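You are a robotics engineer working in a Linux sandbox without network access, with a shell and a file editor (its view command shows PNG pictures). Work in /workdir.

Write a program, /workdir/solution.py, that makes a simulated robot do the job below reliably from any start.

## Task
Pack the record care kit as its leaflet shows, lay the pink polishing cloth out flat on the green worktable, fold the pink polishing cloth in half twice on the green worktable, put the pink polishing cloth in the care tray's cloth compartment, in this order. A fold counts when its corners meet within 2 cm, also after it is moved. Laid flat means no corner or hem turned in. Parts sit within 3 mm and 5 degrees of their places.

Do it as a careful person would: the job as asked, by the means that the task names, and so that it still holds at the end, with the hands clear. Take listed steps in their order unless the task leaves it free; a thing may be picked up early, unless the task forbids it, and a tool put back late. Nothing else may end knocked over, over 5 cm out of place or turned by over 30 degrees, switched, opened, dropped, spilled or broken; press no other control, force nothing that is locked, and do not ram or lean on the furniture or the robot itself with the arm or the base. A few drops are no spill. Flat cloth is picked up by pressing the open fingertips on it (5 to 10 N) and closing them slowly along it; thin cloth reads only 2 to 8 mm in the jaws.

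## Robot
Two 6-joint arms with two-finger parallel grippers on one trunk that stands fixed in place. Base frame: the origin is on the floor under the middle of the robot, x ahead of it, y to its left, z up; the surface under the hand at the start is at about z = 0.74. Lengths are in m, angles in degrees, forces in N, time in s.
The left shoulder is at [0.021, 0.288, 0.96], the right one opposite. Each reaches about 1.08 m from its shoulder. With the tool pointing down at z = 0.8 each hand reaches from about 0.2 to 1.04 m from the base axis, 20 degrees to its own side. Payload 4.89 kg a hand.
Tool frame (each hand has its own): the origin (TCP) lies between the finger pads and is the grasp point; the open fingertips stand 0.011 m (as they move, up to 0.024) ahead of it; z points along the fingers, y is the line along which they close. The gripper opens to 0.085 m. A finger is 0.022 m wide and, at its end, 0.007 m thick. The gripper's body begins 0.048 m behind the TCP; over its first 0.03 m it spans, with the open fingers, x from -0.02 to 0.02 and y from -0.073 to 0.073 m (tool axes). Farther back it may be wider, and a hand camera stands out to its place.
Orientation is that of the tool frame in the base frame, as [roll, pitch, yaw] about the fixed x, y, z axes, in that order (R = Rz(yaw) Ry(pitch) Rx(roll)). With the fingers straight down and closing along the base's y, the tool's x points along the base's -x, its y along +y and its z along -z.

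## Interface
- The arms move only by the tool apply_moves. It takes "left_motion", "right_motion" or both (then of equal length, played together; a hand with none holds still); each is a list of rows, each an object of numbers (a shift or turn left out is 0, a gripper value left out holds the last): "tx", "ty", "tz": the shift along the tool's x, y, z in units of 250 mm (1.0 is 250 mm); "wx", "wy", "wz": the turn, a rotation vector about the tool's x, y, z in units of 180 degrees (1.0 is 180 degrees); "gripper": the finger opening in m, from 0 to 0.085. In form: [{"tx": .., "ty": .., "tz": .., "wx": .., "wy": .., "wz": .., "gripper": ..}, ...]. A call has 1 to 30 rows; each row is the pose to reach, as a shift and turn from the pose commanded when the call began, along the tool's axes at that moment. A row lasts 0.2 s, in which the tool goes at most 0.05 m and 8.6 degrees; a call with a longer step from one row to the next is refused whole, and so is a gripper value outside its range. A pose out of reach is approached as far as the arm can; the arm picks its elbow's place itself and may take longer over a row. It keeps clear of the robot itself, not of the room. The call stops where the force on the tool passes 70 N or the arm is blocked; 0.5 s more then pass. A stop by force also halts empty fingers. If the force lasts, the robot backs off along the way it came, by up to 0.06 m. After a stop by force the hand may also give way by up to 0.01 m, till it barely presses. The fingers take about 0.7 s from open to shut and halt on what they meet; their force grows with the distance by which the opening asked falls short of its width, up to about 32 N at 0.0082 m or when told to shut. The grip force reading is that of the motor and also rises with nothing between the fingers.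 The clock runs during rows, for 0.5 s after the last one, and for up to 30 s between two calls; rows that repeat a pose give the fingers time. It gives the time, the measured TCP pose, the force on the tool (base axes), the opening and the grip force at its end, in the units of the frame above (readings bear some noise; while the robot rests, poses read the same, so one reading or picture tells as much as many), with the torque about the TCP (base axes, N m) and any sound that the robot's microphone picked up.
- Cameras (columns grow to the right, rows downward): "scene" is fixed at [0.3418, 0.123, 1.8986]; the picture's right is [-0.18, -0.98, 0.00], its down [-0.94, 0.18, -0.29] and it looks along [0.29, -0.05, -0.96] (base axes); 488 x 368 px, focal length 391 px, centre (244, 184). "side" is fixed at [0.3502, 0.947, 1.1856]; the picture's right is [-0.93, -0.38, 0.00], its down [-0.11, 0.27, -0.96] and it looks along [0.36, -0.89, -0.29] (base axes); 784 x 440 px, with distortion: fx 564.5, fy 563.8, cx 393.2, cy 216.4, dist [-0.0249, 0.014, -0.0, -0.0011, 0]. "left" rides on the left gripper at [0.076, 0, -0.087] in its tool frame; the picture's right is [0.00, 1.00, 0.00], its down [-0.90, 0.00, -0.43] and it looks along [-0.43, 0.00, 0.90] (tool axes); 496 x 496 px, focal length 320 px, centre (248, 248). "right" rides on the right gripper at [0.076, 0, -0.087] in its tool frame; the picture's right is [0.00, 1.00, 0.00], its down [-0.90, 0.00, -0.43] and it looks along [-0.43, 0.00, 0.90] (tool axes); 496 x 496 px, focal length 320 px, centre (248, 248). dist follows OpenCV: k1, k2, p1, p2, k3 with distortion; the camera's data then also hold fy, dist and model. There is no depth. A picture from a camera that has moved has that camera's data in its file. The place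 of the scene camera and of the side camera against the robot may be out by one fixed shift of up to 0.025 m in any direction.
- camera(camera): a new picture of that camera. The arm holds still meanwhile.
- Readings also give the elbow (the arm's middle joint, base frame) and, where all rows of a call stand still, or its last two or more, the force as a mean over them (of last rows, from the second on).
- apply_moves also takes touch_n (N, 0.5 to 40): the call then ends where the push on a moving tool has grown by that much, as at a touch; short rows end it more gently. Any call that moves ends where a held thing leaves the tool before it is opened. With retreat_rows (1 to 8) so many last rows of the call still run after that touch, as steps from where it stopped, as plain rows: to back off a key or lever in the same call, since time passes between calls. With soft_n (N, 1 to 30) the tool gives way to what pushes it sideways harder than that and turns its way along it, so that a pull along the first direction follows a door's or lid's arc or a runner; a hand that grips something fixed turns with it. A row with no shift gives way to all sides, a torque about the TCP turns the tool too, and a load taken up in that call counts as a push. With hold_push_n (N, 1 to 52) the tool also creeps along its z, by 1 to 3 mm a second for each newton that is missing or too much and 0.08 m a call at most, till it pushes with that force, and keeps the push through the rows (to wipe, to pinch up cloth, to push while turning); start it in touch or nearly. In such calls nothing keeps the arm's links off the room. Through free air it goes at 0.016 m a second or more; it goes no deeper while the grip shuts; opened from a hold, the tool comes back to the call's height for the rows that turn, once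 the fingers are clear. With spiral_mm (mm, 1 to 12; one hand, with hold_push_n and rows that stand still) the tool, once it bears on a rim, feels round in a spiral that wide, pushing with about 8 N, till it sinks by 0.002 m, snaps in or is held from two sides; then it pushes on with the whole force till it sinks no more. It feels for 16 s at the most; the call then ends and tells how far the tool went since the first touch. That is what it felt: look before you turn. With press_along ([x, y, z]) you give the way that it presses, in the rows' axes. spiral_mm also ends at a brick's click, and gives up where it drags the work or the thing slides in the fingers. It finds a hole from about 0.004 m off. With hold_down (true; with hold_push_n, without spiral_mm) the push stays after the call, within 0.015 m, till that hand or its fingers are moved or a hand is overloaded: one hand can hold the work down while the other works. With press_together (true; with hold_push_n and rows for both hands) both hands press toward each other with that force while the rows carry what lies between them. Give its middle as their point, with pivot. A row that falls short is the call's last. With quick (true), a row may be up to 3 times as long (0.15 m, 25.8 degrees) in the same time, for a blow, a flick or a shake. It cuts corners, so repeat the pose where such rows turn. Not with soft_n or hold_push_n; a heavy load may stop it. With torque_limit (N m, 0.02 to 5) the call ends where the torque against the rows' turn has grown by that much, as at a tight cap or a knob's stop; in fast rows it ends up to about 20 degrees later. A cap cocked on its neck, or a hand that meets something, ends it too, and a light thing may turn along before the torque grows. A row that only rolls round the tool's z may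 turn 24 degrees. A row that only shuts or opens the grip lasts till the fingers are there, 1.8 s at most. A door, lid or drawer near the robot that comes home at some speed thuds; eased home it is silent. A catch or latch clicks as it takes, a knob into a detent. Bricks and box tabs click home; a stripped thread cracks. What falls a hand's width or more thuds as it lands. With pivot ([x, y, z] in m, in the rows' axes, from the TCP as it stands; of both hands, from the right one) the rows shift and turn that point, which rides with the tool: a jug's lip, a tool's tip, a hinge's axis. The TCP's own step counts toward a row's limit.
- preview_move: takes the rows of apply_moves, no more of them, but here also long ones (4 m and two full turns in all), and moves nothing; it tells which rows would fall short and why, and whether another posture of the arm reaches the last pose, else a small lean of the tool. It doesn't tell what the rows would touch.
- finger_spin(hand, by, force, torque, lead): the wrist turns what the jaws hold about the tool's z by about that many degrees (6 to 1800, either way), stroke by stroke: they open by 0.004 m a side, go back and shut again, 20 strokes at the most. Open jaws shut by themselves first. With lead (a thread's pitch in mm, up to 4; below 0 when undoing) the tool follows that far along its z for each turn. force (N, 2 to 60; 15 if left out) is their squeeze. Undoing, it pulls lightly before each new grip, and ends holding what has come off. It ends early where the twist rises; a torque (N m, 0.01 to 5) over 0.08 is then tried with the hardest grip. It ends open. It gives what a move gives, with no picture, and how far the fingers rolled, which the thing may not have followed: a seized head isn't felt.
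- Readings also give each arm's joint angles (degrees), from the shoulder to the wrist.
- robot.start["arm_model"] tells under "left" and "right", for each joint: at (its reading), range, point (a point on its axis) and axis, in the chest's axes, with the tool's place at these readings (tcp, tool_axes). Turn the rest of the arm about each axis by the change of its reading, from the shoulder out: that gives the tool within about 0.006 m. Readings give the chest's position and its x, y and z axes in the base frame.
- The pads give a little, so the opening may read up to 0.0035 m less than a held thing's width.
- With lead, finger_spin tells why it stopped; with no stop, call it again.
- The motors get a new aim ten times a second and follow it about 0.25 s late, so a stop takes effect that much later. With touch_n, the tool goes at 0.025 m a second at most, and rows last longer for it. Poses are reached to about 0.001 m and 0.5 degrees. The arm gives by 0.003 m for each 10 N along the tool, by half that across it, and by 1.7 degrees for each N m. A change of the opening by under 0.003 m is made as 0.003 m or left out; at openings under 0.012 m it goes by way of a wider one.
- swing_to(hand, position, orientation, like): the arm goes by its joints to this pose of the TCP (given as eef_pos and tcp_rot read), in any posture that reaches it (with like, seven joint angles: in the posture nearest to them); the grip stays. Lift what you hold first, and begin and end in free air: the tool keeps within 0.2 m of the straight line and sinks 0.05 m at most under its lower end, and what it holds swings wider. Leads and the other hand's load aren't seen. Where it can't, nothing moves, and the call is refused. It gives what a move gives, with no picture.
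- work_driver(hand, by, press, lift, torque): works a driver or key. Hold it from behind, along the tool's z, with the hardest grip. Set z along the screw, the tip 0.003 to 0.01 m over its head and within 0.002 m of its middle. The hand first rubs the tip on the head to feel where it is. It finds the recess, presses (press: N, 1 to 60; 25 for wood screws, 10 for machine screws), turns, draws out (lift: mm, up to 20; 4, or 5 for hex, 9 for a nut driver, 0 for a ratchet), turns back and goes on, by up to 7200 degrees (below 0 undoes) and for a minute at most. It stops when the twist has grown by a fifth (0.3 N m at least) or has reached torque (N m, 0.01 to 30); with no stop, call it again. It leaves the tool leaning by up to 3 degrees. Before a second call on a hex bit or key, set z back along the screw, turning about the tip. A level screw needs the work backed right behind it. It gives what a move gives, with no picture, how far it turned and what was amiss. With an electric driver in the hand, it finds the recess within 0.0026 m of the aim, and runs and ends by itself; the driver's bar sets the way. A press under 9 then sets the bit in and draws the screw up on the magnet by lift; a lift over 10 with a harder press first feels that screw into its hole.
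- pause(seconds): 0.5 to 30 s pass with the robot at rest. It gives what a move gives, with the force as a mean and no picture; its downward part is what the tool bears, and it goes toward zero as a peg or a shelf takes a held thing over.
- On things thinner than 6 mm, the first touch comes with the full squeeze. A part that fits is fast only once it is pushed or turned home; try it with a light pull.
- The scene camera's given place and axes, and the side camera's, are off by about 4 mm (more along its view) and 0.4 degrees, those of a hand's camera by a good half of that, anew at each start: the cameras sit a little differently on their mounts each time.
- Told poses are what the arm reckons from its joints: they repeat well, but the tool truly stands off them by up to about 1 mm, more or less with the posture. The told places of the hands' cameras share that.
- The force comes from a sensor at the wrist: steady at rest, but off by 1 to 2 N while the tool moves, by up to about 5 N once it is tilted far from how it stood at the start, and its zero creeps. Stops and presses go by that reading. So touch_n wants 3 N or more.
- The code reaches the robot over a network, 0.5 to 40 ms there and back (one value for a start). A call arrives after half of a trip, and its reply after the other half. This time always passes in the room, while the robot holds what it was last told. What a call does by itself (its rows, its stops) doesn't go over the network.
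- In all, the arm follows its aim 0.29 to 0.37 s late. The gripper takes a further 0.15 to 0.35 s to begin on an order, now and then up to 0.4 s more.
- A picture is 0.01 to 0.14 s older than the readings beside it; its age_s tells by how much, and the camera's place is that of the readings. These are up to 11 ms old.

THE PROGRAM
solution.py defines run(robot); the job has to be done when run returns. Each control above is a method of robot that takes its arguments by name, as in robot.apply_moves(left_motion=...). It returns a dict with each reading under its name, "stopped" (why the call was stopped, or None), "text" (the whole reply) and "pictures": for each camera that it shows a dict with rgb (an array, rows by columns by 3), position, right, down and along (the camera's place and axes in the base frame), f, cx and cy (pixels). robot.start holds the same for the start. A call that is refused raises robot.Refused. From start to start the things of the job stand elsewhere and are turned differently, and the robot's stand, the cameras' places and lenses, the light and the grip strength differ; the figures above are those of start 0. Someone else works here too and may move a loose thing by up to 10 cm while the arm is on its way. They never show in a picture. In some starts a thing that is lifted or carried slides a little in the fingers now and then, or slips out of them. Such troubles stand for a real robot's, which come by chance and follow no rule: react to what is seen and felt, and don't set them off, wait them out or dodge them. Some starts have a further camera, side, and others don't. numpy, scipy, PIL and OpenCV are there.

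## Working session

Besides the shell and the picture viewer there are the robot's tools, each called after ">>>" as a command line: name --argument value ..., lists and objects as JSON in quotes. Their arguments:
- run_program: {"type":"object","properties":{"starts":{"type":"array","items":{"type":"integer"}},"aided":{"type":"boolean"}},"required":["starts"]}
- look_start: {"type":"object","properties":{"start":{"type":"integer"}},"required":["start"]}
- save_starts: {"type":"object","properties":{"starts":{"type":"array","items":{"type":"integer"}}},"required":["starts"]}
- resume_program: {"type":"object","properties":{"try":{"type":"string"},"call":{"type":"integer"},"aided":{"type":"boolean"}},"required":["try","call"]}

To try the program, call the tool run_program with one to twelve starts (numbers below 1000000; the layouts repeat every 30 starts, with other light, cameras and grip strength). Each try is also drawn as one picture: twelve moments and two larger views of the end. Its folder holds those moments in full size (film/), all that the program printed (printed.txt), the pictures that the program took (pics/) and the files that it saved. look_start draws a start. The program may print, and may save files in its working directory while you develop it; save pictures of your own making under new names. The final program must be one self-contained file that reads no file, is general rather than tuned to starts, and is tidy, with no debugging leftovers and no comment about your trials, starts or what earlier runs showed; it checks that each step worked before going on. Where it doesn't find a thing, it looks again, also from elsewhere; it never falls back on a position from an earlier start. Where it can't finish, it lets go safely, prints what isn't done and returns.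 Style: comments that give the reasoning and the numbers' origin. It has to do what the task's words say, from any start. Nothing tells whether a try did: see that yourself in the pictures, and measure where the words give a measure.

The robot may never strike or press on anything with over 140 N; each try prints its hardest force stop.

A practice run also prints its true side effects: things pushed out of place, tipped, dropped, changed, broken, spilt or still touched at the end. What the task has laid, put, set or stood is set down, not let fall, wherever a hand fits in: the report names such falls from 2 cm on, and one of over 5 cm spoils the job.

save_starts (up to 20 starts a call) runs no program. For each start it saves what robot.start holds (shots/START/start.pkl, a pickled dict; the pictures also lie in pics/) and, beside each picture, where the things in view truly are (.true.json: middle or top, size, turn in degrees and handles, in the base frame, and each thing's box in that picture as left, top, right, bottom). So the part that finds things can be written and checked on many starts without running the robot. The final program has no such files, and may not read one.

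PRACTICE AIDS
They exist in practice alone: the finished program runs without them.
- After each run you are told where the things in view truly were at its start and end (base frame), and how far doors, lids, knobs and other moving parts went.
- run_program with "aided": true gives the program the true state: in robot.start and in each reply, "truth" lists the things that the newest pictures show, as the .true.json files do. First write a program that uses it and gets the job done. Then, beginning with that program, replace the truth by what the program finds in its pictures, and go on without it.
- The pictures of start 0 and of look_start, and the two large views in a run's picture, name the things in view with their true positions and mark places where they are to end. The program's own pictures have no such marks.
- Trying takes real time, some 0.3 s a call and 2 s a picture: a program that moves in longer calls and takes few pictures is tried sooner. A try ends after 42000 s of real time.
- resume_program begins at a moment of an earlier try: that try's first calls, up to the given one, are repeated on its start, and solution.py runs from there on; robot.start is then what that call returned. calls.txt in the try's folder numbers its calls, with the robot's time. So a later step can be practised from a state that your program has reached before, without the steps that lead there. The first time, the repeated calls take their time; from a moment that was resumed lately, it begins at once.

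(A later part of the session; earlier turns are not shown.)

```bash
cd /workdir && cat src/60_outline.py src/62_hands.py
```

```text
# ------------------------------------------------------------------------------------------------
# Seeing the cloth
# ------------------------------------------------------------------------------------------------

CLOTH_SIDE = 0.255

# A pointed place of the outline: where its flanks meet, its bisector (pointing off the cloth), its angle,
# the chance that it is one of the cloth's four own corners, and how far round the outline it lies.
Corner = collections.namedtuple("Corner", "tip out angle chance run")


def left_of(vector):
    return np.stack([-vector[..., 1], vector[..., 0]], -1)


def pink_in(view):
    red, green, blue = np.moveaxis(view.smooth + 10, -1, 0)
    return (red > 1.3 * green) & (blue > 0.95 * green) & (red > 1.15 * blue) & (view.clear > 0)


class Outline:
    """The outline of the pink cloth in a view, as points 1 mm apart, anticlockwise on a level plane.

    The cloth is plain, and neither hems nor layers show on it, so all is read from this outline.
    """

    def __init__(self, view, pixels, z):
        self.view, self.z = view, z
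        points = view.on_plane(pixels, z)[:, :2]
        self.area = cv2.contourArea(points.astype(np.float32), oriented=True)
        order = slice(None, None, 1 if self.area > 0 else -1)
        points, self.area = points[order], abs(self.area)
        real = view.sample(cv2.erode(view.clear, np.ones((7, 7)), borderValue=0), pixels[order]) > 0.99
        points = ndimage.gaussian_filter1d(points, 1.0, axis=0, mode="wrap")
        run = np.concatenate([[0], np.cumsum(dist(points[1:], points[:-1]))])
        marks = np.arange(0, run[-1], 0.001)
        self.points = np.column_stack([np.interp(marks, run, values) for values in points.T])
        self.real = np.interp(marks, run, real) > 0.99      # false along the fingers and the picture's border
        self.middle = (self.points.min(0) + self.points.max(0)) / 2

    @classmethod
    def find(cls, view, z=TABLE_Z + 0.002):
        """The largest pink patch in the view, or None. The kit's red and purple parts are far smaller."""
        pink = ndimage.binary_opening(ndimage.binary_fill_holes(pink_in(view)), iterations=1)
        borders, _ = cv2.findContours(pink.astype(np.uint8), cv2.RETR_EXTERNAL, cv2.CHAIN_APPROX_NONE)
        outlines = [cls(view, border[:, 0].astype(float), z) for border in borders if len(border) > 100]
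        return max((outline for outline in outlines if outline.area > 0.003), key=lambda o: o.area, default=None)

    def flank(self, index, way):
        """The 30 mm that leave that point: their middle, their direction, and two signs of a fold there.

        A hem lies flat. A fold is round, so its rim has another sheen than the rest and shades the table.
        """
        points = self.points.take(index + way * np.arange(5, 30), 0, mode="wrap")
        middle = points.mean(0)
        direction = np.linalg.svd(points - middle, full_matrices=False)[2][0]
        direction *= np.sign(direction @ (points[-1] - points[0]))

        def colour(first, last):
            strip = points[3:, None] + way * left_of(direction) * np.arange(first, last + 1)[:, None] / 1000
            pixels = self.view.project(np.insert(strip, 2, self.z, axis=2))
            return np.log(self.view.sample(self.view.smooth, pixels) + 10).mean(1)

        sheen = abs(np.median((colour(3, 5) - colour(10, 16)) @ [1, -1, 0]))
        return middle, direction, sheen, np.median((colour(-22, -14) - colour(-6, -3)).mean(1))

    def corners(self):
        """The pointed places of the outline."""
        back, ahead = (unit(np.roll(self.points, shift, 0) - self.points) for shift in (18, -18))
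        bend = np.degrees(np.arctan2((left_of(-back) * ahead).sum(1), (-back * ahead).sum(1)))
        seen = ndimage.minimum_filter1d(self.real, 41, mode="wrap")
        found = []
        for index in np.flatnonzero((bend == ndimage.maximum_filter1d(bend, 31, mode="wrap")) & (bend > 35) & seen):
            (p, q), (a, b), sheens, shades = zip(self.flank(index, -1), self.flank(index, 1))
            angle, out = angle_between(a, b), -unit(a + b)
            near = self.points.take(index + np.arange(-10, 11), 0, mode="wrap")
            tip = near[(near @ out).argmax()]
            if 30 < angle < 150:
                crossing = p + a * ((q - p) @ left_of(b)) / (a @ left_of(b))
                tip = crossing if dist(crossing, tip) < 0.005 else tip
            # Where a fold ends in a hem the angle is 90 degrees or more, so the sharper, the likelier a corner.
            # The weights are a logistic fit to some 700 labelled points.
            odds = np.exp(1.65 - 0.037 * max(angle, 60) - 0.79 * np.log(max(sheens) + 0.01) - 4.7 * max(max(shades), 0))
            found.append(Corner(tip, out, angle, odds / (1 + odds), index / 1000))
        return found

    def between(self, a, b):
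        """The shorter way along the outline from one corner to another."""
        return abs(wrap(a.run - b.run, len(self.points) / 1000))

    def box(self):
        """The corners of the smallest rectangle round it."""
        return cv2.boxPoints(cv2.minAreaRect((1000 * self.points).astype(np.float32))) / 1000

    def quad(self):
        """The four outermost points, anticlockwise, for a cloth that lies as a rectangle."""
        box = self.box()
        outward = toward(bearing(box[1] - box[0]) + 45 + 90 * np.arange(4)).T
        tips = self.points[(self.points @ outward.T).argmax(0)]
        return tips + 0.0015 * outward       # blur rounds off that much

    def axis(self, near):
        """The direction of that pair of its sides which runs nearest to the given one."""
        sides = np.roll(self.quad(), -1, 0) - self.quad()
        ways = unit([sides[0] - sides[2], sides[1] - sides[3], sides[2] - sides[0], sides[3] - sides[1]])
        return ways[(ways @ near).argmax()]

    def edge(self, out):
        """The middle of the side that faces that way: its outermost point within a finger's width.

        A rolled corner or a ripple shortens the side at one end, so the middle is taken from the nearest
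        chord behind it that has the cloth's full length.
        """
        outward, along = self.points @ out, self.points @ left_of(out)
        chords = {depth: along[abs(outward.max() - outward - depth) < 0.003] for depth in np.arange(0.02, 0.11, 0.01)}
        depth = min((depth for depth in chords if len(chords[depth])),
                    key=lambda depth: abs(np.ptp(chords[depth]) - CLOTH_SIDE) + 0.03 * depth)
        middle = (chords[depth].min() + chords[depth].max()) / 2
        return middle * left_of(out) + out * outward[abs(along - middle) < 0.011].max()

    def heap_axes(self, near):
        """A heap's directions: along its length to its thinner end, and across it to the side of that point."""
        middle = self.points.mean(0)
        along, across = np.linalg.svd(self.points - middle, full_matrices=False)[2]

        def width(end):
            reach = self.points @ end
            return np.ptp(self.points[reach > reach.max() - 0.06] @ across)

        return min((along, -along), key=width), across * np.sign(across @ (near - middle))

    def outermost(self, way):
        """The pointed place that sticks out farthest that way, or a blunt one if there is none within 20 mm."""
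        tip = self.points[(self.points @ way).argmax()]
        near = [corner for corner in self.corners() if dist(corner.tip, tip) < 0.02]
        return min(near, key=lambda corner: dist(corner.tip, tip), default=Corner(tip, unit(way), 180, 0.0, 0.0))

    def spans(self):
        """Its extent along its two axes, the smaller first."""
        return np.sort([np.ptp(self.points @ self.axis(way)) for way in np.eye(2)])

    def sides(self):
        return dist(self.quad(), np.roll(self.quad(), -1, 0))


# ------------------------------------------------------------------------------------------------
# Handling cloth
# ------------------------------------------------------------------------------------------------

AHEAD, LEFT = np.eye(2)
SIDES = {"left": LEFT, "right": -LEFT}
ASIDE = {"left": tool([0.42, 0.62, 1.02]), "right": tool([0.45, -0.30, 1.02])}
LIGHT_PRESS = 7.0                   # the middle of what the job's notes give for a pinch
FIRM_PRESS = 17.0
CLOSING_STEP = 0.012
GIVE = 0.00038                      # per newton: the arm's 0.3 mm, and a little for pads and cloth

# A way to take the cloth: the tool's pose with its fingertips on the ground, and the opening it starts from.
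Pinch = collections.namedtuple("Pinch", "frame opening")


def level(vector, z=0.0):
    return np.array([*vector[:2], z])


def tip_of(frame):
    return apply(frame, [0, 0, fingertip(0.0)])


def with_tip(point, yaw=0.0, lean=(0.0, 0.0)):
    """Like tool(), but with the shut fingertips at the point."""
    frame = tool(np.zeros(3), yaw, lean)
    return shifted(frame, point - tip_of(frame))


def pinch_at(point, yaw, opening, lean, ground):
    rotation = tool(np.zeros(3), yaw, lean)[:3, :3]
    rise = abs(rotation[2, :2]) @ [0.011, opening / 2 + 0.007]
    return Pinch(pose(level(point, ground + rise) - rotation[:, 2] * fingertip(opening), rotation), opening)


def closing(gaps):
    """The openings to ask for, to pass through these gaps; one under 12 mm would go by way of a wider one."""
    return list(gaps[1:] * (gaps[1:] > 0.012))


def trailing(length, drag, low=0.006):
    """Marks for laying down a cloth that hangs that far, and dragging it on by that much.

    A cloth dragged over the ground sags so that it spans about 1 - height^2 of its length. On that
    parabola it stays taut: its lower edge trails instead of being tucked under, and it doesn't arch.
    """
    return [(low + (length - low) * height, (length + drag - 0.012) * (1 - height ** 2))
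            for height in np.linspace(1, 0, 11)] + [(low, length + drag)]


class ClothHands:
    """Looks at the cloth, takes it, lays it and lets it go."""

    def __init__(self, bench):
        self.bench, self.arms = bench, bench.arms
        self.plan = Plan((0.15, -0.30), (1.15, 0.80), 0.005)
        self.bare = None            # the cells of the plan where nothing but the cloth lies on the table
        self.far_x = None           # where the shelf begins
        self.spot = None            # the middle of the place where the cloth is laid out
        self.place = None           # where it was last seen or laid

    def rise(self):
        # An arm that is folded up close to the trunk only comes free forward.
        for ahead in (0.0, 0.06):
            low = {hand: at_height(shifted(frame, level(ahead * AHEAD)), SAFE_Z)
                   for hand, frame in self.arms.aim.items() if frame[2, 3] < SAFE_Z - 0.005}
            if low:
                self.arms.move(**low)

    def aside(self, hand):
        """Out of the other hand's way and view. If that one bars the way, it goes first."""
        for mover in (hand, OTHER[hand], hand):
            if dist(self.arms.aim[hand][:3, 3], ASIDE[hand][:3, 3]) > 0.05:
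                self.arms.travel(**{mover: ASIDE[mover]})

    def view_of(self, point, height, stances=(("right", 0), ("right", -115), ("left", 0), ("left", 90))):
        """A view from above by the first hand and yaw that reach; the right camera is the calibrated one."""
        for hand, yaw in stances:
            frame = overlook(point, height, yaw)
            if self.arms.stretch(hand, frame) < FULL_STRETCH:
                break
        self.rise()
        self.aside(OTHER[hand])
        self.arms.travel(grip={hand: WIDE_OPEN}, **{hand: frame})
        return self.bench.look(hand)

    def survey(self):
        """Map the bare table left of the tray, and choose a spot with room that both hands reach."""
        bare = np.zeros(self.plan.shape, bool)
        for point in ((0.55, 0.10), (0.70, 0.25), (0.66, 0.46)):
            view = self.view_of(point, 0.46, [("left", 90)])
            image, seen = self.plan.straighten(view, np.maximum(view.odds("table"), pink_in(view)), TABLE_Z)
            bare |= seen & (image > 0.5)
            cloth = Outline.find(view)
            self.place = cloth.middle if cloth else self.place
        self.bare = ndimage.binary_opening(ndimage.binary_fill_holes(ndimage.binary_closing(bare, iterations=2)),
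                                           iterations=3)
        if not self.bare.any():
            raise GiveUp("no bare table was found for the cloth")
        # The shelf overhangs the table's far edge by 50 mm.
        self.far_x = self.plan.points[self.bare][:, 0].max() - 0.06
        free = self.bare & (self.plan.points[..., 0] < self.far_x - 0.03)
        for part, frame in self.bench.places().items():
            # A hand's camera sticks out by 0.1 m, low enough to meet a bottle.
            free &= dist(self.plan.points, part.middle(frame)[:2]) > part.radius + 0.07 * (part.height > 0.05)
        room = ndimage.distance_transform_cdt(np.pad(free, 1))[1:-1, 1:-1] * self.plan.cell
        # 50 mm all round the flat cloth is enough. Of such places the one toward the right arm is taken.
        merit = 10 * np.minimum(room, CLOTH_SIDE / 2 + 0.05) - dist(self.plan.points, [0.58, 0.0])
        self.spot = self.plan.place(np.unravel_index(merit.argmax(), merit.shape))

    def see(self, heights=(0.40, 0.44, 0.48), z=TABLE_Z + 0.002):
        """The cloth's whole outline. If it isn't where it was, the table is searched."""
        aims = [self.spot + shift for shift in ([0, 0], [0.15, 0.2], [-0.1, 0.2], [0, -0.3], [0, -0.6])]
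        for aim in aims if self.place is None else [self.place] + aims:
            for height in heights:
                aim = np.array([np.clip(aim[0], 0.42, min(self.far_x - 0.12, 0.86)), aim[1]])
                cloth = Outline.find(self.view_of(aim, height), z)
                if cloth is None:
                    break
                aim = self.place = cloth.middle
                if cloth.real.all():
                    break
            if cloth is not None:
                return cloth
        raise GiveUp("the cloth was not found")

    def ground_at(self, point):
        """The height of what lies under the cloth there."""
        if outside(TRAY_SIZE, apply(inverse(self.bench.tray), level(point))) < 0:
            return POCKET_FLOOR
        return TABLE_Z if self.plan.read(self.bare, point) > 0.5 else BOARD_Z

    def is_clear(self, hand, frame, opening):
        """Whether the arm reaches this pose, and the hand there is clear of all but the table and the cloth."""
        points = apply(frame, hand_points(opening)) + 0.005 * UP
        low = points[points[:, 2] < BOARD_Z, :2]
        return (self.arms.stretch(hand, frame) < FULL_STRETCH and dist(frame[:2, 3], self.arms.axis[hand]) > 0.29
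                and all(self.plan.read(self.bare, point) > 0.5 for point in low[::5])
                and points[:, 0].max() < self.far_x and self.bench.clearance(points) > 0.003)

    def pinches(self, hand, yaw, ways, roll=(0.0, 0.0), ground=TABLE_Z):
        """A pinch for each (point, opening), leaning along the pads if reach or room ask for it; or None."""
        for lean in (0, 8, -8, 16, -16, 24, -24):
            pinches = [pinch_at(point, yaw, opening, roll + lean * toward(yaw), ground) for point, opening in ways]
            if all(self.is_clear(hand, *pinch) for pinch in pinches):
                return pinches
        return None

    def reaching(self, hand, point, yaw, lean=(0.0, 0.0)):
        """The pose with the fingertips at the point, leaning toward the arm's shoulder as far as its reach needs."""
        for angle in range(0, 42, 2):
            frame = with_tip(point, yaw, lean + angle * unit(self.arms.axis[hand] - point[:2]))
            if self.arms.stretch(hand, frame) < FULL_STRETCH - 0.01:
                break
        return frame

    def yaws_for(self, hand, point, yaw, goal, turn):
        """Those of the jaws' two like yaws from which the wrist can go on to the goal, turning that much."""
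        slack, slack_later = self.arms.slack_yaw(hand, point), self.arms.slack_yaw(hand, goal)
        options = slack + wrap(yaw + np.array([0, 180]) - slack)
        return [option for option in options
                if max(abs(option - slack), abs(option + turn - slack_later)) < WRIST_RANGE - 10]

    def tip(self, hand):
        return tip_of(self.arms.aim[hand])

    def yaw(self, hand):
        return self.arms.split(hand, self.arms.aim[hand])[1]

    def lean(self, hand):
        return -left_of(np.degrees(self.arms.split(hand, self.arms.aim[hand])[0][:2]))

    def holds(self, *hands):
        """Empty jaws shut to 0.4 mm or less; cloth keeps them 0.7 mm apart or more."""
        return all(0.0006 < self.arms.gap(hand) < 0.016 for hand in hands)

    def approach(self, **pinches):
        """Bring the hands over these pinches; a hand that has none makes way."""
        self.rise()
        if len(pinches) == 1:
            self.aside(OTHER[next(iter(pinches))])
        else:
            # A hand that is over the cloth makes way first, so that the two come in from their own sides.
            self.arms.travel(**{hand: shifted(pinches[hand].frame, level(0.08 * SIDES[hand], 0.16)) for hand in HANDS})
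        return self.arms.travel(grip={hand: pinch.opening for hand, pinch in pinches.items()},
                                **{hand: shifted(pinch.frame, 0.10 * UP) for hand, pinch in pinches.items()})

    def set_down(self, **pinches):
        """Lower the open fingertips till they all but touch."""
        def above(hand, height):
            return shifted(pinches[hand].frame, height * UP)

        return (self.arms.move(grip={hand: pinch.opening for hand, pinch in pinches.items()}, settle=2,
                               **{hand: above(hand, 0.03) for hand in pinches})
                and self.arms.play({hand: [above(hand, height) for height in (0.015, 0.006, 0.003, 0.003)]
                                    for hand in pinches}))

    def lift(self, hands, height):
        return self.arms.move(settle=1, **{hand: shifted(self.arms.pose(hand), height * UP) for hand in hands})

    def press(self, hands, force):
        """Bear down steadily, by aiming as much lower as the arm gives. hold_push_n hunts at such forces."""
        for _ in range(3):
            missing = {hand: force - self.arms.force(hand)[2] for hand in hands}
            if max(map(abs, missing.values())) > 2.0:
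                self.arms.play({hand: [shifted(self.arms.aim[hand], -GIVE * missing[hand] * UP)] * 3
                                for hand in hands}, sprung=True)

    def close(self, hands, firmly=False, drift=(0.0, 0.0)):
        """Press with the open fingertips, and close them in steps.

        Pressed firmly, a lower layer is gathered as much as the upper one. With a drift, the hand follows
        the closing that way, so that the finger on that side stays where it is.
        """
        # Cloth that slides from under a finger ends the call, so it is taken up again where it stopped.
        for _ in range(3):
            if firmly:
                self.press(hands, FIRM_PRESS)
            count = max(5, round(max(map(self.arms.gap, hands)) / CLOSING_STEP * (2 if any(drift) else 1)))
            tracks, steps = {}, {}
            for hand in hands:
                gaps = np.linspace(self.arms.gap(hand), 0, count + 1)
                steps[hand] = [None] * 3 + closing(gaps)
                tracks[hand] = [self.arms.aim[hand]] * (3 + count)
                if firmly or any(drift):
                    # The fingers begin a row later than the arm, and their tips advance as they close.
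                    steps[hand] += [None] * 3
                    tracks[hand] = [shifted(self.arms.aim[hand], level((gaps[0] - gap) / 2 * np.array(drift),
                                                                       firmly * 0.6 * (fingertip(gap) - fingertip(gaps[0]))))
                                    for gap in np.pad(np.maximum(gaps, 0.006), (3, 2), "edge")]
            self.arms.play(tracks, steps, **{"sprung": True} if firmly else {"hold_push_n": LIGHT_PRESS})
            if not self.arms.reply["stopped"]:
                break
        # Friction on the table may stall the fingers; they finish as the hand comes off it.
        self.lift(hands, 0.010)

    def take(self, drift=(0.0, 0.0), **choices):
        """Each hand tries its list of pinches till it has cloth; tell whether all then have."""
        if not all(choices.values()) or not self.approach(**{hand: pinches[0] for hand, pinches in choices.items()}):
            return False
        for pinches in zip(*choices.values()):
            empty = {hand: pinch for hand, pinch in zip(choices, pinches) if not self.holds(hand)}
            if self.set_down(**empty):
                self.close(empty, drift=drift)
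            if self.holds(*choices):
                return True
        return False

    def drape(self, hands, way, marks, lean=0.0, ground=TABLE_Z, **pace):
        """Lower what hangs from the hands while they move that way, so that it lies out behind them.

        The marks give the fingertips' height over the ground and the way they have gone by then.
        A hand that is lower than the other stays that much lower.
        """
        tracks, top = {}, max(self.tip(hand)[2] for hand in hands)
        for hand in hands:
            start, yaw = self.tip(hand) + (ground - top) * UP, self.yaw(hand)
            splay = left_of(way) * (self.lean(hand) @ left_of(way))
            tracks[hand] = [self.reaching(hand, start + level(way * run, height), yaw, splay + lean * way)
                            for height, run in marks]
        return self.arms.move(**{"step": 0.035, **pace}, **tracks) and self.holds(*hands)

    def unpinch(self, hands, opening):
        """Open the fingers while they press, which draws the pinched pleat flat again."""
        openings = [None] * 3 + list(np.linspace(0.016, opening, 4))
        self.arms.play({hand: [backed_off(self.arms.aim[hand], fingertip(gap or 0.0) - fingertip(0.0)) for gap in openings]
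                        for hand in hands}, {hand: openings for hand in hands}, hold_push_n=4.0)

    def let_go(self, *hands):
        """Open close over the ground, and draw the fingers out along their length."""
        for _ in range(4):
            heights = {hand: self.tip(hand)[2] - self.ground_at(self.tip(hand)[:2]) for hand in hands if self.holds(hand)}
            high = {hand: shifted(self.arms.aim[hand], (0.015 - height) * UP) for hand, height in heights.items() if height > 0.028}
            if high:
                self.arms.move(step=0.025, **high)
        self.arms.set_grip(**{hand: max(self.arms.gap(hand), 0.022) for hand in hands})
        self.arms.move(step=0.025, **{hand: backed_off(self.arms.aim[hand], 0.05) for hand in hands})
```

```bash
cd /workdir && cat src/64_flatten.py src/66_fold.py
```

```text
# ------------------------------------------------------------------------------------------------
# Laying the cloth flat
# ------------------------------------------------------------------------------------------------

# A corner pinch's distance behind the tip, and its opening. Astride the corner, the fingers stand on the
# table and buckle up all that lies between them. On top of it, they gather the upper layer alone.
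ASTRIDE, ON_TOP = (0.013, 0.060), (0.028, 0.046)
BLUNT = 104.5                         # a point that is blunter than this is a fold, and may have a corner under it
HANG_Z = TABLE_Z + 0.34             # from here the cloth hangs free, whichever points are held
HEM_APART = CLOTH_SIDE - 0.022       # the fingertips' distance with a hem just straight between them
# The hands' heights and ways as they lay the spread cloth down, one pair a row. They start briskly, so that the
# lower corners swing back before they land and aren't run over; they end slowly, so that the cloth isn't thrown.
SWEEP = ((0.225, 0.085), (0.175, 0.165), (0.125, 0.215), (0.100, 0.242), (0.075, 0.266), (0.050, 0.287),
         (0.025, 0.304), (0.006, 0.317), (0.006, 0.330))
FLATTEN_ROUNDS = 36

# For each hand its pinches and its final yaw, and the way in which the hands move as they lay the cloth down.
Spread = collections.namedtuple("Spread", "pinches yaws way")


def lies_flat(cloth, share=0.955):
    """Whether the outline has that share of the cloth's area, its sides' length and four square corners.

    Ripples take up to 5 % off the area, a hem turned in by a finger's width 8 %. A corner turned in
    leaves two blunt ones, and hems that are rolled toward a corner make it pointed.
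    """
    square, quad = [corner.tip for corner in cloth.corners() if 60 < corner.angle < 110], cloth.quad()
    return (cloth.area > share * CLOTH_SIDE ** 2 and cloth.sides().min() > (share - 0.005) * CLOTH_SIDE
            and np.ptp(dist(quad[:2], quad[2:])) < (1 - share) * CLOTH_SIDE + 0.001
            and all(any(dist(tip, point) < 0.008 for tip in square) for point in quad))


class Flattener(ClothHands):
    """Opens the cloth by hanging it from two corners and dragging it down onto the table."""

    def __init__(self, bench):
        super().__init__(bench)
        self.rounds = iter(range(FLATTEN_ROUNDS))
        self.tried = []             # places where the hands have just been; other corners go before these
        self.untouched = True       # whether the cloth still lies as it was found
        self.stuck = False          # whether the last spreading opened the cloth no further

    @property
    def landing(self):
        """Where a corner is drawn to: the spot's corner nearest to the right arm."""
        return self.spot - [0.10, 0.09]

    def worth(self, corner):
        return corner.chance * 0.4 ** sum(dist(corner.tip, point) < 0.04 for point in self.tried)

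    def facing(self, corner):
        return unit(self.landing - corner.tip) @ corner.out

    def pairs(self, cloth, corners):
        """Pairs of corners with their worth as the two ends of a hem, best first."""
        rated = []
        for a, b in itertools.combinations(corners, 2):
            apart = dist(a.tip, b.tip) / CLOTH_SIDE
            # A hem in sight is no longer than the cloth's side; hung by a diagonal, the cloth stays doubled.
            fit = 0.04 if apart > 1.06 else apart ** 1.5 * (1.0 if cloth.between(a, b) < 1.07 * CLOTH_SIDE else 0.15)
            if apart > 0.35:
                rated.append((self.worth(a) * self.worth(b) * fit, a, b))
        return sorted(rated, key=lambda entry: -entry[0])

    def pinches_for(self, hand, corner, yaw):
        ways = (ON_TOP, ASTRIDE) if self.stuck and corner.angle > 75 else (ASTRIDE, ON_TOP)
        fingers = [corner.tip - 0.016 * corner.out + side * left_of(corner.out) for side in (-0.035, 0.035)]
        return self.pinches(hand, yaw, [(corner.tip - depth * corner.out, opening) for depth, opening in ways],
                            ground=max(map(self.ground_at, fingers)))

    def hanging(self, way, apart, yaws, z):
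        """Both hands' poses over the end of the spot from which the cloth is laid that way."""
        middle = self.spot + 0.015 * AHEAD - way * (CLOTH_SIDE / 2 + 0.055)
        return {hand: self.reaching(hand, level(middle + SIDES[hand] * apart / 2, z), yaws[hand]) for hand in HANDS}

    def plan_spread(self, cloth, **corners):
        """How to spread the cloth by these two corners, or None if the arms can't take them."""
        across = corners["left"].tip - corners["right"].tip
        apart, heading = np.linalg.norm(across), bearing(across)
        # The wrists meet unless the right hand is well beside the left arm, or far behind the left hand.
        beside = heading - bearing(corners["left"].tip - self.arms.axis["left"])
        if heading > 120 or apart < np.interp(beside, (25, 40, 65), (0.235, 0.20, 0.14), left=1):
            return None
        # The cloth stays on the side of the hem where it lies now, so that its corners aren't turned over.
        way = AHEAD * np.sign((cloth.points.mean(0) - corners["right"].tip) @ left_of(across))
        pinches, yaws = {}, {}
        for hand, side in SIDES.items():
            corner = corners[hand]
            turn = 90 - heading + wrap(bearing(way + side) - bearing(corner.out) - 90 + heading)
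            for yaw in self.yaws_for(hand, corner.tip, bearing(-corner.out), self.spot + CLOTH_SIDE / 2 * side, turn):
                camera_between = toward(yaw) @ unit(across) * side[1] > 0.3
                if not pinches.get(hand) and (apart > 0.21 or not camera_between):
                    pinches[hand], yaws[hand] = self.pinches_for(hand, corner, yaw), yaw + turn
            if not pinches.get(hand) or self.ground_at(corner.tip) > TABLE_Z:
                return None
        return Spread(pinches, yaws, way)

    def spread(self, pinches, yaws, way):
        """Lift two corners, draw them apart till the cloth is taut, and lay it down; tell whether that went well."""
        def apart():
            return dist(*map(self.tip, HANDS))

        taut_z, laid = TABLE_Z + CLOTH_SIDE + 0.03, False
        if not self.take(**pinches):
            self.tried += [pinches[hand][0].frame[:2, 3] for hand in HANDS if not self.holds(hand)]
        elif self.lift(HANDS, 0.12) and self.arms.move(**self.hanging(way, apart() - 0.01, yaws, HANG_Z)):
            taut = not self.arms.move(step=0.005, options={"touch_n": 3}, **self.hanging(way, HEM_APART, yaws, HANG_Z))
            laid = (self.holds(*HANDS) and self.arms.move(**self.hanging(way, apart() - 0.005 * taut, yaws, taut_z))
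                    and self.drape(HANDS, way, SWEEP, step=0.13, turn=20.0, settle=1, options={"quick": True}))
        if laid:
            self.unpinch(HANDS, 0.050)
            self.place, self.tried = self.spot, [self.tip(hand)[:2] for hand in HANDS]
        # If one hand has lost its corner on the way, the other lays the cloth out alone.
        holding = [hand for hand in HANDS if self.holds(hand)]
        if len(holding) == 1 and self.tip(holding[0])[2] > TABLE_Z + 0.05:
            self.let_go(OTHER[holding[0]])
            self.arms.move(**{OTHER[holding[0]]: at_height(self.arms.aim[OTHER[holding[0]]], SAFE_Z + 0.1)})
            self.aside(OTHER[holding[0]])
            self.draw(holding[0], self.yaw(holding[0]), hang=True)
        else:
            self.let_go(*HANDS)
        return laid

    def shortfall(self, cloth, way):
        """By how much ripples and rolls have shortened the middle line that runs that way."""
        out = cloth.axis(way)
        return CLOTH_SIDE - (cloth.edge(out) - cloth.edge(-out)) @ out

    def unroll(self, cloth, way):
        """Drag the cloth that way or the opposite one, by its sounder hem, so that the other trails and unrolls."""
        def soundness(out):
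            return sum(sorted(corner.chance for corner in cloth.corners() if (corner.tip - cloth.middle) @ out > 0)[-2:])

        out = max((way, -way), key=lambda out: soundness(out) + 0.1 * np.sign(out @ (self.spot - cloth.middle)))
        self.smooth(cloth, out, 0.035 + np.clip(1.5 * self.shortfall(cloth, way), 0, 0.05))

    def fetch(self, cloth):
        """Drag an open cloth back to the spot."""
        out = cloth.axis(self.spot - cloth.middle)
        self.smooth(cloth, out, max((self.spot - cloth.middle) @ out, 0.03))

    def smooth(self, cloth, way, length=0.035):
        """Drag the cloth on under the open fingertips, by the middle of the hem that faces that way.

        A hem sags between the hands that hold its ends, and that leaves a ridge behind it.
        """
        out = cloth.axis(way)
        hem = cloth.edge(out) - 0.005 * out
        for hand in sorted(HANDS, key=lambda hand: abs(dist(hem, self.arms.axis[hand]) - 0.65)):
            ends = self.pinches(hand, wrap(bearing(out), 180), [(hem, WIDE_OPEN), (hem + length * out, WIDE_OPEN)])
            if ends and self.approach(**{hand: ends[0]}) and self.set_down(**{hand: ends[0]}):
                self.press([hand], LIGHT_PRESS)
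                self.arms.move(step=0.007, options={"sprung": True},
                               **{hand: shifted(self.arms.aim[hand], level(length * out))})
                self.lift([hand], 0.03)
                return

    def draw(self, hand, yaw, hang):
        """Bring the held corner to the landing with the rest trailing behind, low or after hanging it free."""
        start = self.spot + [0.12, 0.11 if hand == "left" else -0.02] if hang else self.tip(hand)[:2]
        way = unit(self.landing - start)
        path = [shifted(self.arms.aim[hand], 0.06 * UP), self.reaching(hand, level(start, HANG_Z), yaw)] if hang else []
        path += [self.reaching(hand, level(self.landing - back * way, TABLE_Z + z), yaw)
                 for back, z in ((0.03, 0.02), (0.0, 0.006))]
        if self.arms.move(step=0.035, **{hand: path}):
            self.place, self.tried = self.landing - 0.13 * way, [self.landing]
        else:
            self.tried.append(start)
        self.let_go(hand)

    def pull(self, corner):
        """Draw one corner to where the right hand has room for it; tell whether a hand could get at it.

        Dragged outward over the table, the cloth unrolls. A corner that faces elsewhere would be dragged
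        over the heap, so then the cloth is hung up and laid down afresh.
        """
        away = self.landing - corner.tip
        hang = np.linalg.norm(away) < 0.08 or self.facing(corner) < -0.45 or self.ground_at(corner.tip) > TABLE_Z
        turn = wrap(bearing(-AHEAD - LEFT if hang else away) - bearing(corner.out))
        for hand in HANDS:
            for yaw in self.yaws_for(hand, corner.tip, bearing(-corner.out), self.landing, turn):
                pinches = self.pinches_for(hand, corner, yaw)
                if not pinches:
                    continue
                if self.take(**{hand: pinches}):
                    self.draw(hand, yaw + turn, hang)
                else:
                    self.tried.append(corner.tip)
                    self.let_go(hand)
                return True
        return False

    def choose_spread(self, cloth, pulled):
        """The plan for the best pair of corners that the arms can take. After a pull any fair pair will do."""
        pairs = self.pairs(cloth, cloth.corners())
        plans = (self.plan_spread(cloth, left=left, right=right) for worth, a, b in pairs
                 if worth >= (0.15 if pulled else 0.4) * pairs[0][0] for left, right in ((a, b), (b, a)))
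        return next(filter(None, plans), None)

    def pull_best(self, cloth):
        """Pull the most promising corner that a hand can get at, or else the middle of a side.

        A cloth that was let fall lies in pleats along the heap's length; drawn across them, it opens most.
        """
        corners = sorted(cloth.corners(), key=lambda corner: -self.worth(corner) * (1.3 + self.facing(corner)))
        if self.untouched:
            along, across = cloth.heap_axes(self.landing)
            prong, tail = cloth.outermost(across), cloth.outermost(along + 0.6 * across)
            corners, self.untouched = [prong if prong.angle < BLUNT else tail] + corners, False
        blunt = [Corner(cloth.edge(out), out, 180, 0.0, 0.0) for out in (-AHEAD, LEFT, -LEFT, AHEAD)]
        if not any(map(self.pull, corners + blunt)):
            raise GiveUp("no hand gets at the cloth")

    def lay_flat(self):
        """Work at the cloth till it lies flat, and return its outline."""
        share, misses, last, laid_toward, drags = 0.0, 0, None, None, []
        for round_number in self.rounds:
            cloth = self.see()
            # Much handling leaves creases that don't lie down again, so a little more is allowed for them.
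            if lies_flat(cloth, np.interp(round_number, (7, 18), (0.955, 0.935))):
                return cloth
            before, share = share, cloth.area / CLOTH_SIDE ** 2
            self.stuck = not self.stuck and share < 1.1 * before < 0.7
            # Hands and fingers need 25 mm of bare table round a corner, so an open cloth is kept off the board.
            crowding = self.spot[1] - CLOTH_SIDE / 2 - cloth.points[:, 1].min()
            if last == "spread" and share > 0.78:
                self.smooth(cloth, laid_toward)
                last, drags = "smooth", [AHEAD, LEFT]
                continue
            # Each pinch creases a corner and a drag does not, so drags are tried before another spreading.
            if drags and share > (0.88 if last == "pull" else 0.8):
                drags.sort(key=lambda way: self.shortfall(cloth, way))
                self.unroll(cloth, drags.pop())
                last = "smooth"
                continue
            if last != "shift" and share > 0.6 and 0.012 < crowding < 0.07:
                self.smooth(cloth, LEFT, crowding + 0.015)
                last = "shift"
                continue
            # A heap hides its hems, so it is drawn out first; so is a cloth that twice wouldn't be spread.
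            pulled = last in ("pull", "shift")
            plan = self.choose_spread(cloth, pulled or share > 0.8) if misses < 2 and (pulled or share > 0.45) else None
            drags = []
            if plan is None and share > 0.8 and last != "shift":
                self.fetch(cloth)
                misses, last = 0, "shift"
            elif plan is None:
                self.pull_best(cloth)
                misses, last, drags = 0, "pull", [AHEAD, LEFT]
            elif self.spread(*plan):
                misses, last, laid_toward = 0, "spread", plan.way
            else:
                misses, last = misses + 1, "miss"
        raise GiveUp("the cloth could not be laid flat")


# ------------------------------------------------------------------------------------------------
# Folding the cloth
# ------------------------------------------------------------------------------------------------

FOLD_OPENINGS = (0.046, 0.054, 0.040)   # narrower jaws raise no pleat, much wider ones a flat-topped one
TWO_LAYERS = 0.0027                     # a pleat of one layer reads some 2 mm in the jaws, one of two 3 to 5 mm
STRIP_HEADING = 15                      # nearer to straight ahead, the two wrists would meet
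SKEW = 5
HALF_HANG = 0.113                       # how far half the cloth hangs below the fingertips, less the pleat
LEAD = 30                               # the hands' lean into the way they go as they lay a fold down
SPLAY = 8                               # the right hand's lean away from the left one, for the wrists' room
ARCH_OPENING = 0.075                    # the arch is some 60 mm wide at its foot
ARCH_TILT = 4.5                         # the jaws' tilt; it leaves 3 mm more to the half that will lie underneath
ARCH_FLANK = 0.050                      # what those jaws gather of each half, with what has risen before
ARCH_CREST = ARCH_FLANK - 0.018         # the right fingertips, 18 mm below the crest, stand so much higher


def lies_folded(cloth, length, tolerance):
    """Whether the outline is that of a neat fold, half the cloth's side wide and that long.

    A fold's bulge and the blur add some 5 mm to each span; layers that miss each other add their offset.
    """
    excess = cloth.spans() - [CLOTH_SIDE / 2, length]
    return (excess.min() > -0.015 and excess.max() < tolerance and cloth.sides().min() > CLOTH_SIDE / 2 - 0.018
            and cloth.area > 0.9 * length * CLOTH_SIDE / 2)


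def hem_ends(view, near, out):
    """The two ends of the strip's side that faces that way, seen from a hand just over it; or None."""
    pixels = np.argwhere(ndimage.binary_opening(pink_in(view)))[:, ::-1]
    points = view.on_plane(pixels, TABLE_Z + 0.003)[:, :2] - near
    points = points[dist(points, 0) < 0.17]
    along, outward = points @ left_of(out), points @ out
    # The side's middle rises with the arch, so its place is taken where it still lies on the table.
    bands = [outward[abs(along - at) < 0.008] for at in (-0.055, 0.055)]
    if not all(map(len, bands)):
        return None
    side = near + out * np.mean([band.max() for band in bands])
    return np.array([side + left_of(out) * along[np.argmax(outward + sign * along)] for sign in (-1, 1)])


class Folder(Flattener):
    """Folds the flat cloth twice.

    Each time it is lifted by the line of the fold to be. Its halves then hang alike, so their corners meet
    without being aimed at. They flare by some 25 mm, which the hands' lead and a drag over the table take
    out of the half that comes to lie underneath.
    """

    def fold_once(self, cloth):
        """Double the cloth from the middles of its side hems, into a strip that points at the robot."""
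        outs = {hand: cloth.axis(side) for hand, side in SIDES.items()}
        heading = bearing(outs["left"])
        points = {hand: cloth.edge(out) - 0.010 * out for hand, out in outs.items()}
        pinches = {hand: self.pinches(hand, heading, [(points[hand], opening) for opening in FOLD_OPENINGS])
                   for hand in HANDS}
        if not all(pinches.values()):
            self.fetch(cloth)
        elif self.take(**pinches):
            self.lay_strip(heading)
        self.let_go(*HANDS)

    def lay_strip(self, heading, drag=0.075):
        """Lift the held middle line, turn it from that heading to the strip's, and lay it down."""
        tips, way = np.array([self.tip(hand)[:2] for hand in HANDS]), toward(STRIP_HEADING - 90 - SKEW)
        middle, end = tips.mean(0), self.spot + 0.05 * way
        start, tracks = end - (HALF_HANG + drag) * way, {hand: [] for hand in HANDS}
        for (hand, side), share in itertools.product(SIDES.items(), np.linspace(0, 1, 6)):
            turn = share * (STRIP_HEADING - heading)
            point = middle + share * (start - middle) + side[1] * dist(*tips) / 2 * toward(heading + turn)
            tracks[hand].append(self.reaching(hand, level(point, TABLE_Z + HALF_HANG + 0.022),
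                                              self.yaw(hand) + turn, self.lean(hand) + share * LEAD * way))
        self.place = end - 0.06 * way
        if self.arms.move(step=0.03, settle=2, **tracks):
            self.drape(HANDS, way, trailing(HALF_HANG, drag), LEAD)

    def fold_twice(self, cloth):
        """Double the strip, whose fold lies on the right and whose two hems lie on the left.

        Nothing ties those hems together, and a pinch there often misses the lower one. So the right hand
        pinches the fold and tips it up, which arches both layers, and the left jaws clamp that arch.
        """
        out = cloth.axis(LEFT)
        fold, hems = cloth.edge(-out) + 0.010 * out, cloth.edge(out) - 0.004 * out
        foot, apart = self.raise_arch(fold, hems, out), dist(fold, hems) - 0.002
        if foot is not None and self.clamp_arch(foot, out, apart):
            self.lay_arch(out, apart)
        self.let_go(*HANDS)

    def pinch_both_layers(self, pinch):
        """Pinch the strip with the right hand. A pleat of the upper layer alone is drawn flat again."""
        if not self.set_down(right=pinch):
            return False
        self.close(["right"], firmly=True)
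        if self.arms.gap("right") > TWO_LAYERS:
            return True
        self.arms.move(right=shifted(self.arms.aim["right"], -0.008 * UP), options={"sprung": True})
        self.unpinch(["right"], pinch.opening)
        self.lift(["right"], 0.03)
        return False

    def raise_arch(self, fold, hems, out):
        """Pinch the strip at the fold and tip it up; returns where the hems' middle has gone, or None."""
        roll = (4 - SPLAY) * out
        right = self.pinches("right", bearing(out), [(fold - 0.003 * index * out, opening)
                                                     for index, opening in enumerate(FOLD_OPENINGS)], roll)
        left = self.pinches("left", bearing(out) - 180, [(hems + 0.012 * out, WIDE_OPEN)])
        if not (left and right and self.approach(left=left[0], right=right[0])):
            return None
        # The strip may have been moved since it was seen.
        before = hem_ends(self.bench.look("left"), hems, out)
        if before is None or dist(before.mean(0), hems) > 0.016 or not any(map(self.pinch_both_layers, right)):
            return None
        tipped = with_tip(level(fold, TABLE_Z + 0.034), self.yaw("right"), roll - 18 * out)
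        if not (self.holds("right") and self.arms.move(step=0.008, turn=5, settle=1, right=tipped)):
            return None
        # An arch that reaches the hems draws their ends together by some 30 mm.
        after = hem_ends(self.bench.look("left"), hems, out)
        if after is None or dist(*before) - dist(*after) < 0.008:
            return None
        return hems + after.mean(0) - before.mean(0)

    def clamp_arch(self, foot, out, apart):
        """Shut the left jaws on the arch's flanks, while the right hand rises with its crest.

        The fingertips stay 8 mm over the table. Pressing on it, they would drag the upper layer alone.
        """
        arms = self.arms
        left = self.pinches("left", bearing(out) - 180, [(foot, ARCH_OPENING)], -ARCH_TILT * left_of(out))
        if not (left and arms.move(left=shifted(left[0].frame, 0.07 * UP), grip={"left": ARCH_OPENING})
                and arms.move(left=shifted(left[0].frame, 0.008 * UP), step=0.02, settle=1)):
            return False
        crest = with_tip(level(foot - apart * out, TABLE_Z + 0.014 + ARCH_CREST), self.yaw("right"),
                         -(SPLAY + 10) * out)
        gaps = np.linspace(arms.gap("left"), 0, 7)
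        tracks = {"left": [shifted(arms.aim["left"], (fingertip(gap) - fingertip(gaps[0])) * UP)
                           for gap in np.pad(np.maximum(gaps, 0.006), (1, 2), "edge")],
                  "right": [arms.aim["right"]] * 2 + arms.line("right", arms.aim["right"], crest, 6) + [crest] * 2}
        if not arms.play(tracks, {"left": [None, *closing(gaps), None, None, None]}, sprung=True):
            arms.move(right=crest, grip={"left": 0.0}, settle=3)
        arms.set_grip(left=0.0)
        return self.holds(*HANDS) and arms.gap("left") > TWO_LAYERS

    def lay_arch(self, out, apart, drag=0.07):
        """Lift the clamped strip clear of the table, and lay it down with the new fold toward the robot."""
        arms, way, hang = self.arms, left_of(out), CLOTH_SIDE / 2 - ARCH_FLANK
        yaws, lead = {hand: self.yaw(hand) for hand in HANDS}, LEAD + 3

        def right_at(point, crest_lean, lean):
            crest = ARCH_CREST * spin(level(left_of(way)), crest_lean) @ UP
            return self.reaching("right", point - level(apart * out) + crest, yaws["right"], lean * way - SPLAY * out)

        def carry(marks, lean, step):
            points = [level(point, TABLE_Z + height) for point, height in marks]
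            return arms.move(left=[self.reaching("left", point, yaws["left"], lean * way) for point in points],
                             right=[right_at(point, lean, lean) for point in points], step=step, settle=1)

        end = self.spot + (0.075 - ARCH_CREST) * way + apart / 2 * out
        start = end - (hang + drag) * way
        marks = [(start + run * way, height) for height, run in trailing(hang, drag, 0.008)[::2]] + [(end, 0.008)]
        if not (carry([(self.tip("left"), hang + 0.015)], 0, 0.025) and carry([(start, hang + 0.02)], lead, 0.03)
                and carry(marks, lead, 0.03)):
            return
        self.place = end - 0.06 * out
        # The left hand leaves sideways. The right one then leads the crest over and down, lest it fall back.
        arms.set_grip(left=0.022)
        arms.move(step=0.02, left=[shifted(arms.aim["left"], level(run * out, rise))
                                   for run, rise in ((0.035, 0.004), (0.07, 0.04))])
        arms.move(step=0.015, right=[right_at(level(end + run * way, TABLE_Z + 0.006), angle, lead)
                                     for angle, run in ((60, 0.002), (90, 0.006))])

    def fold(self, cloth, slack):
        """Fold the flat cloth twice; returns its outline, or None if a fold isn't neat."""
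        for step, length, z, tolerance in ((self.fold_once, CLOTH_SIDE, 0.002, 0.014),
                                           (self.fold_twice, CLOTH_SIDE / 2, 0.004, 0.015)):
            before = cloth.area
            for _ in range(3):
                step(cloth)
                cloth = self.see((0.34, 0.42, 0.48), TABLE_Z + z)
                if cloth.area < 0.95 * before:      # else the hands missed it, and it lies as it did
                    break
            if not lies_folded(cloth, length, tolerance + slack):
                return None
        return cloth
```

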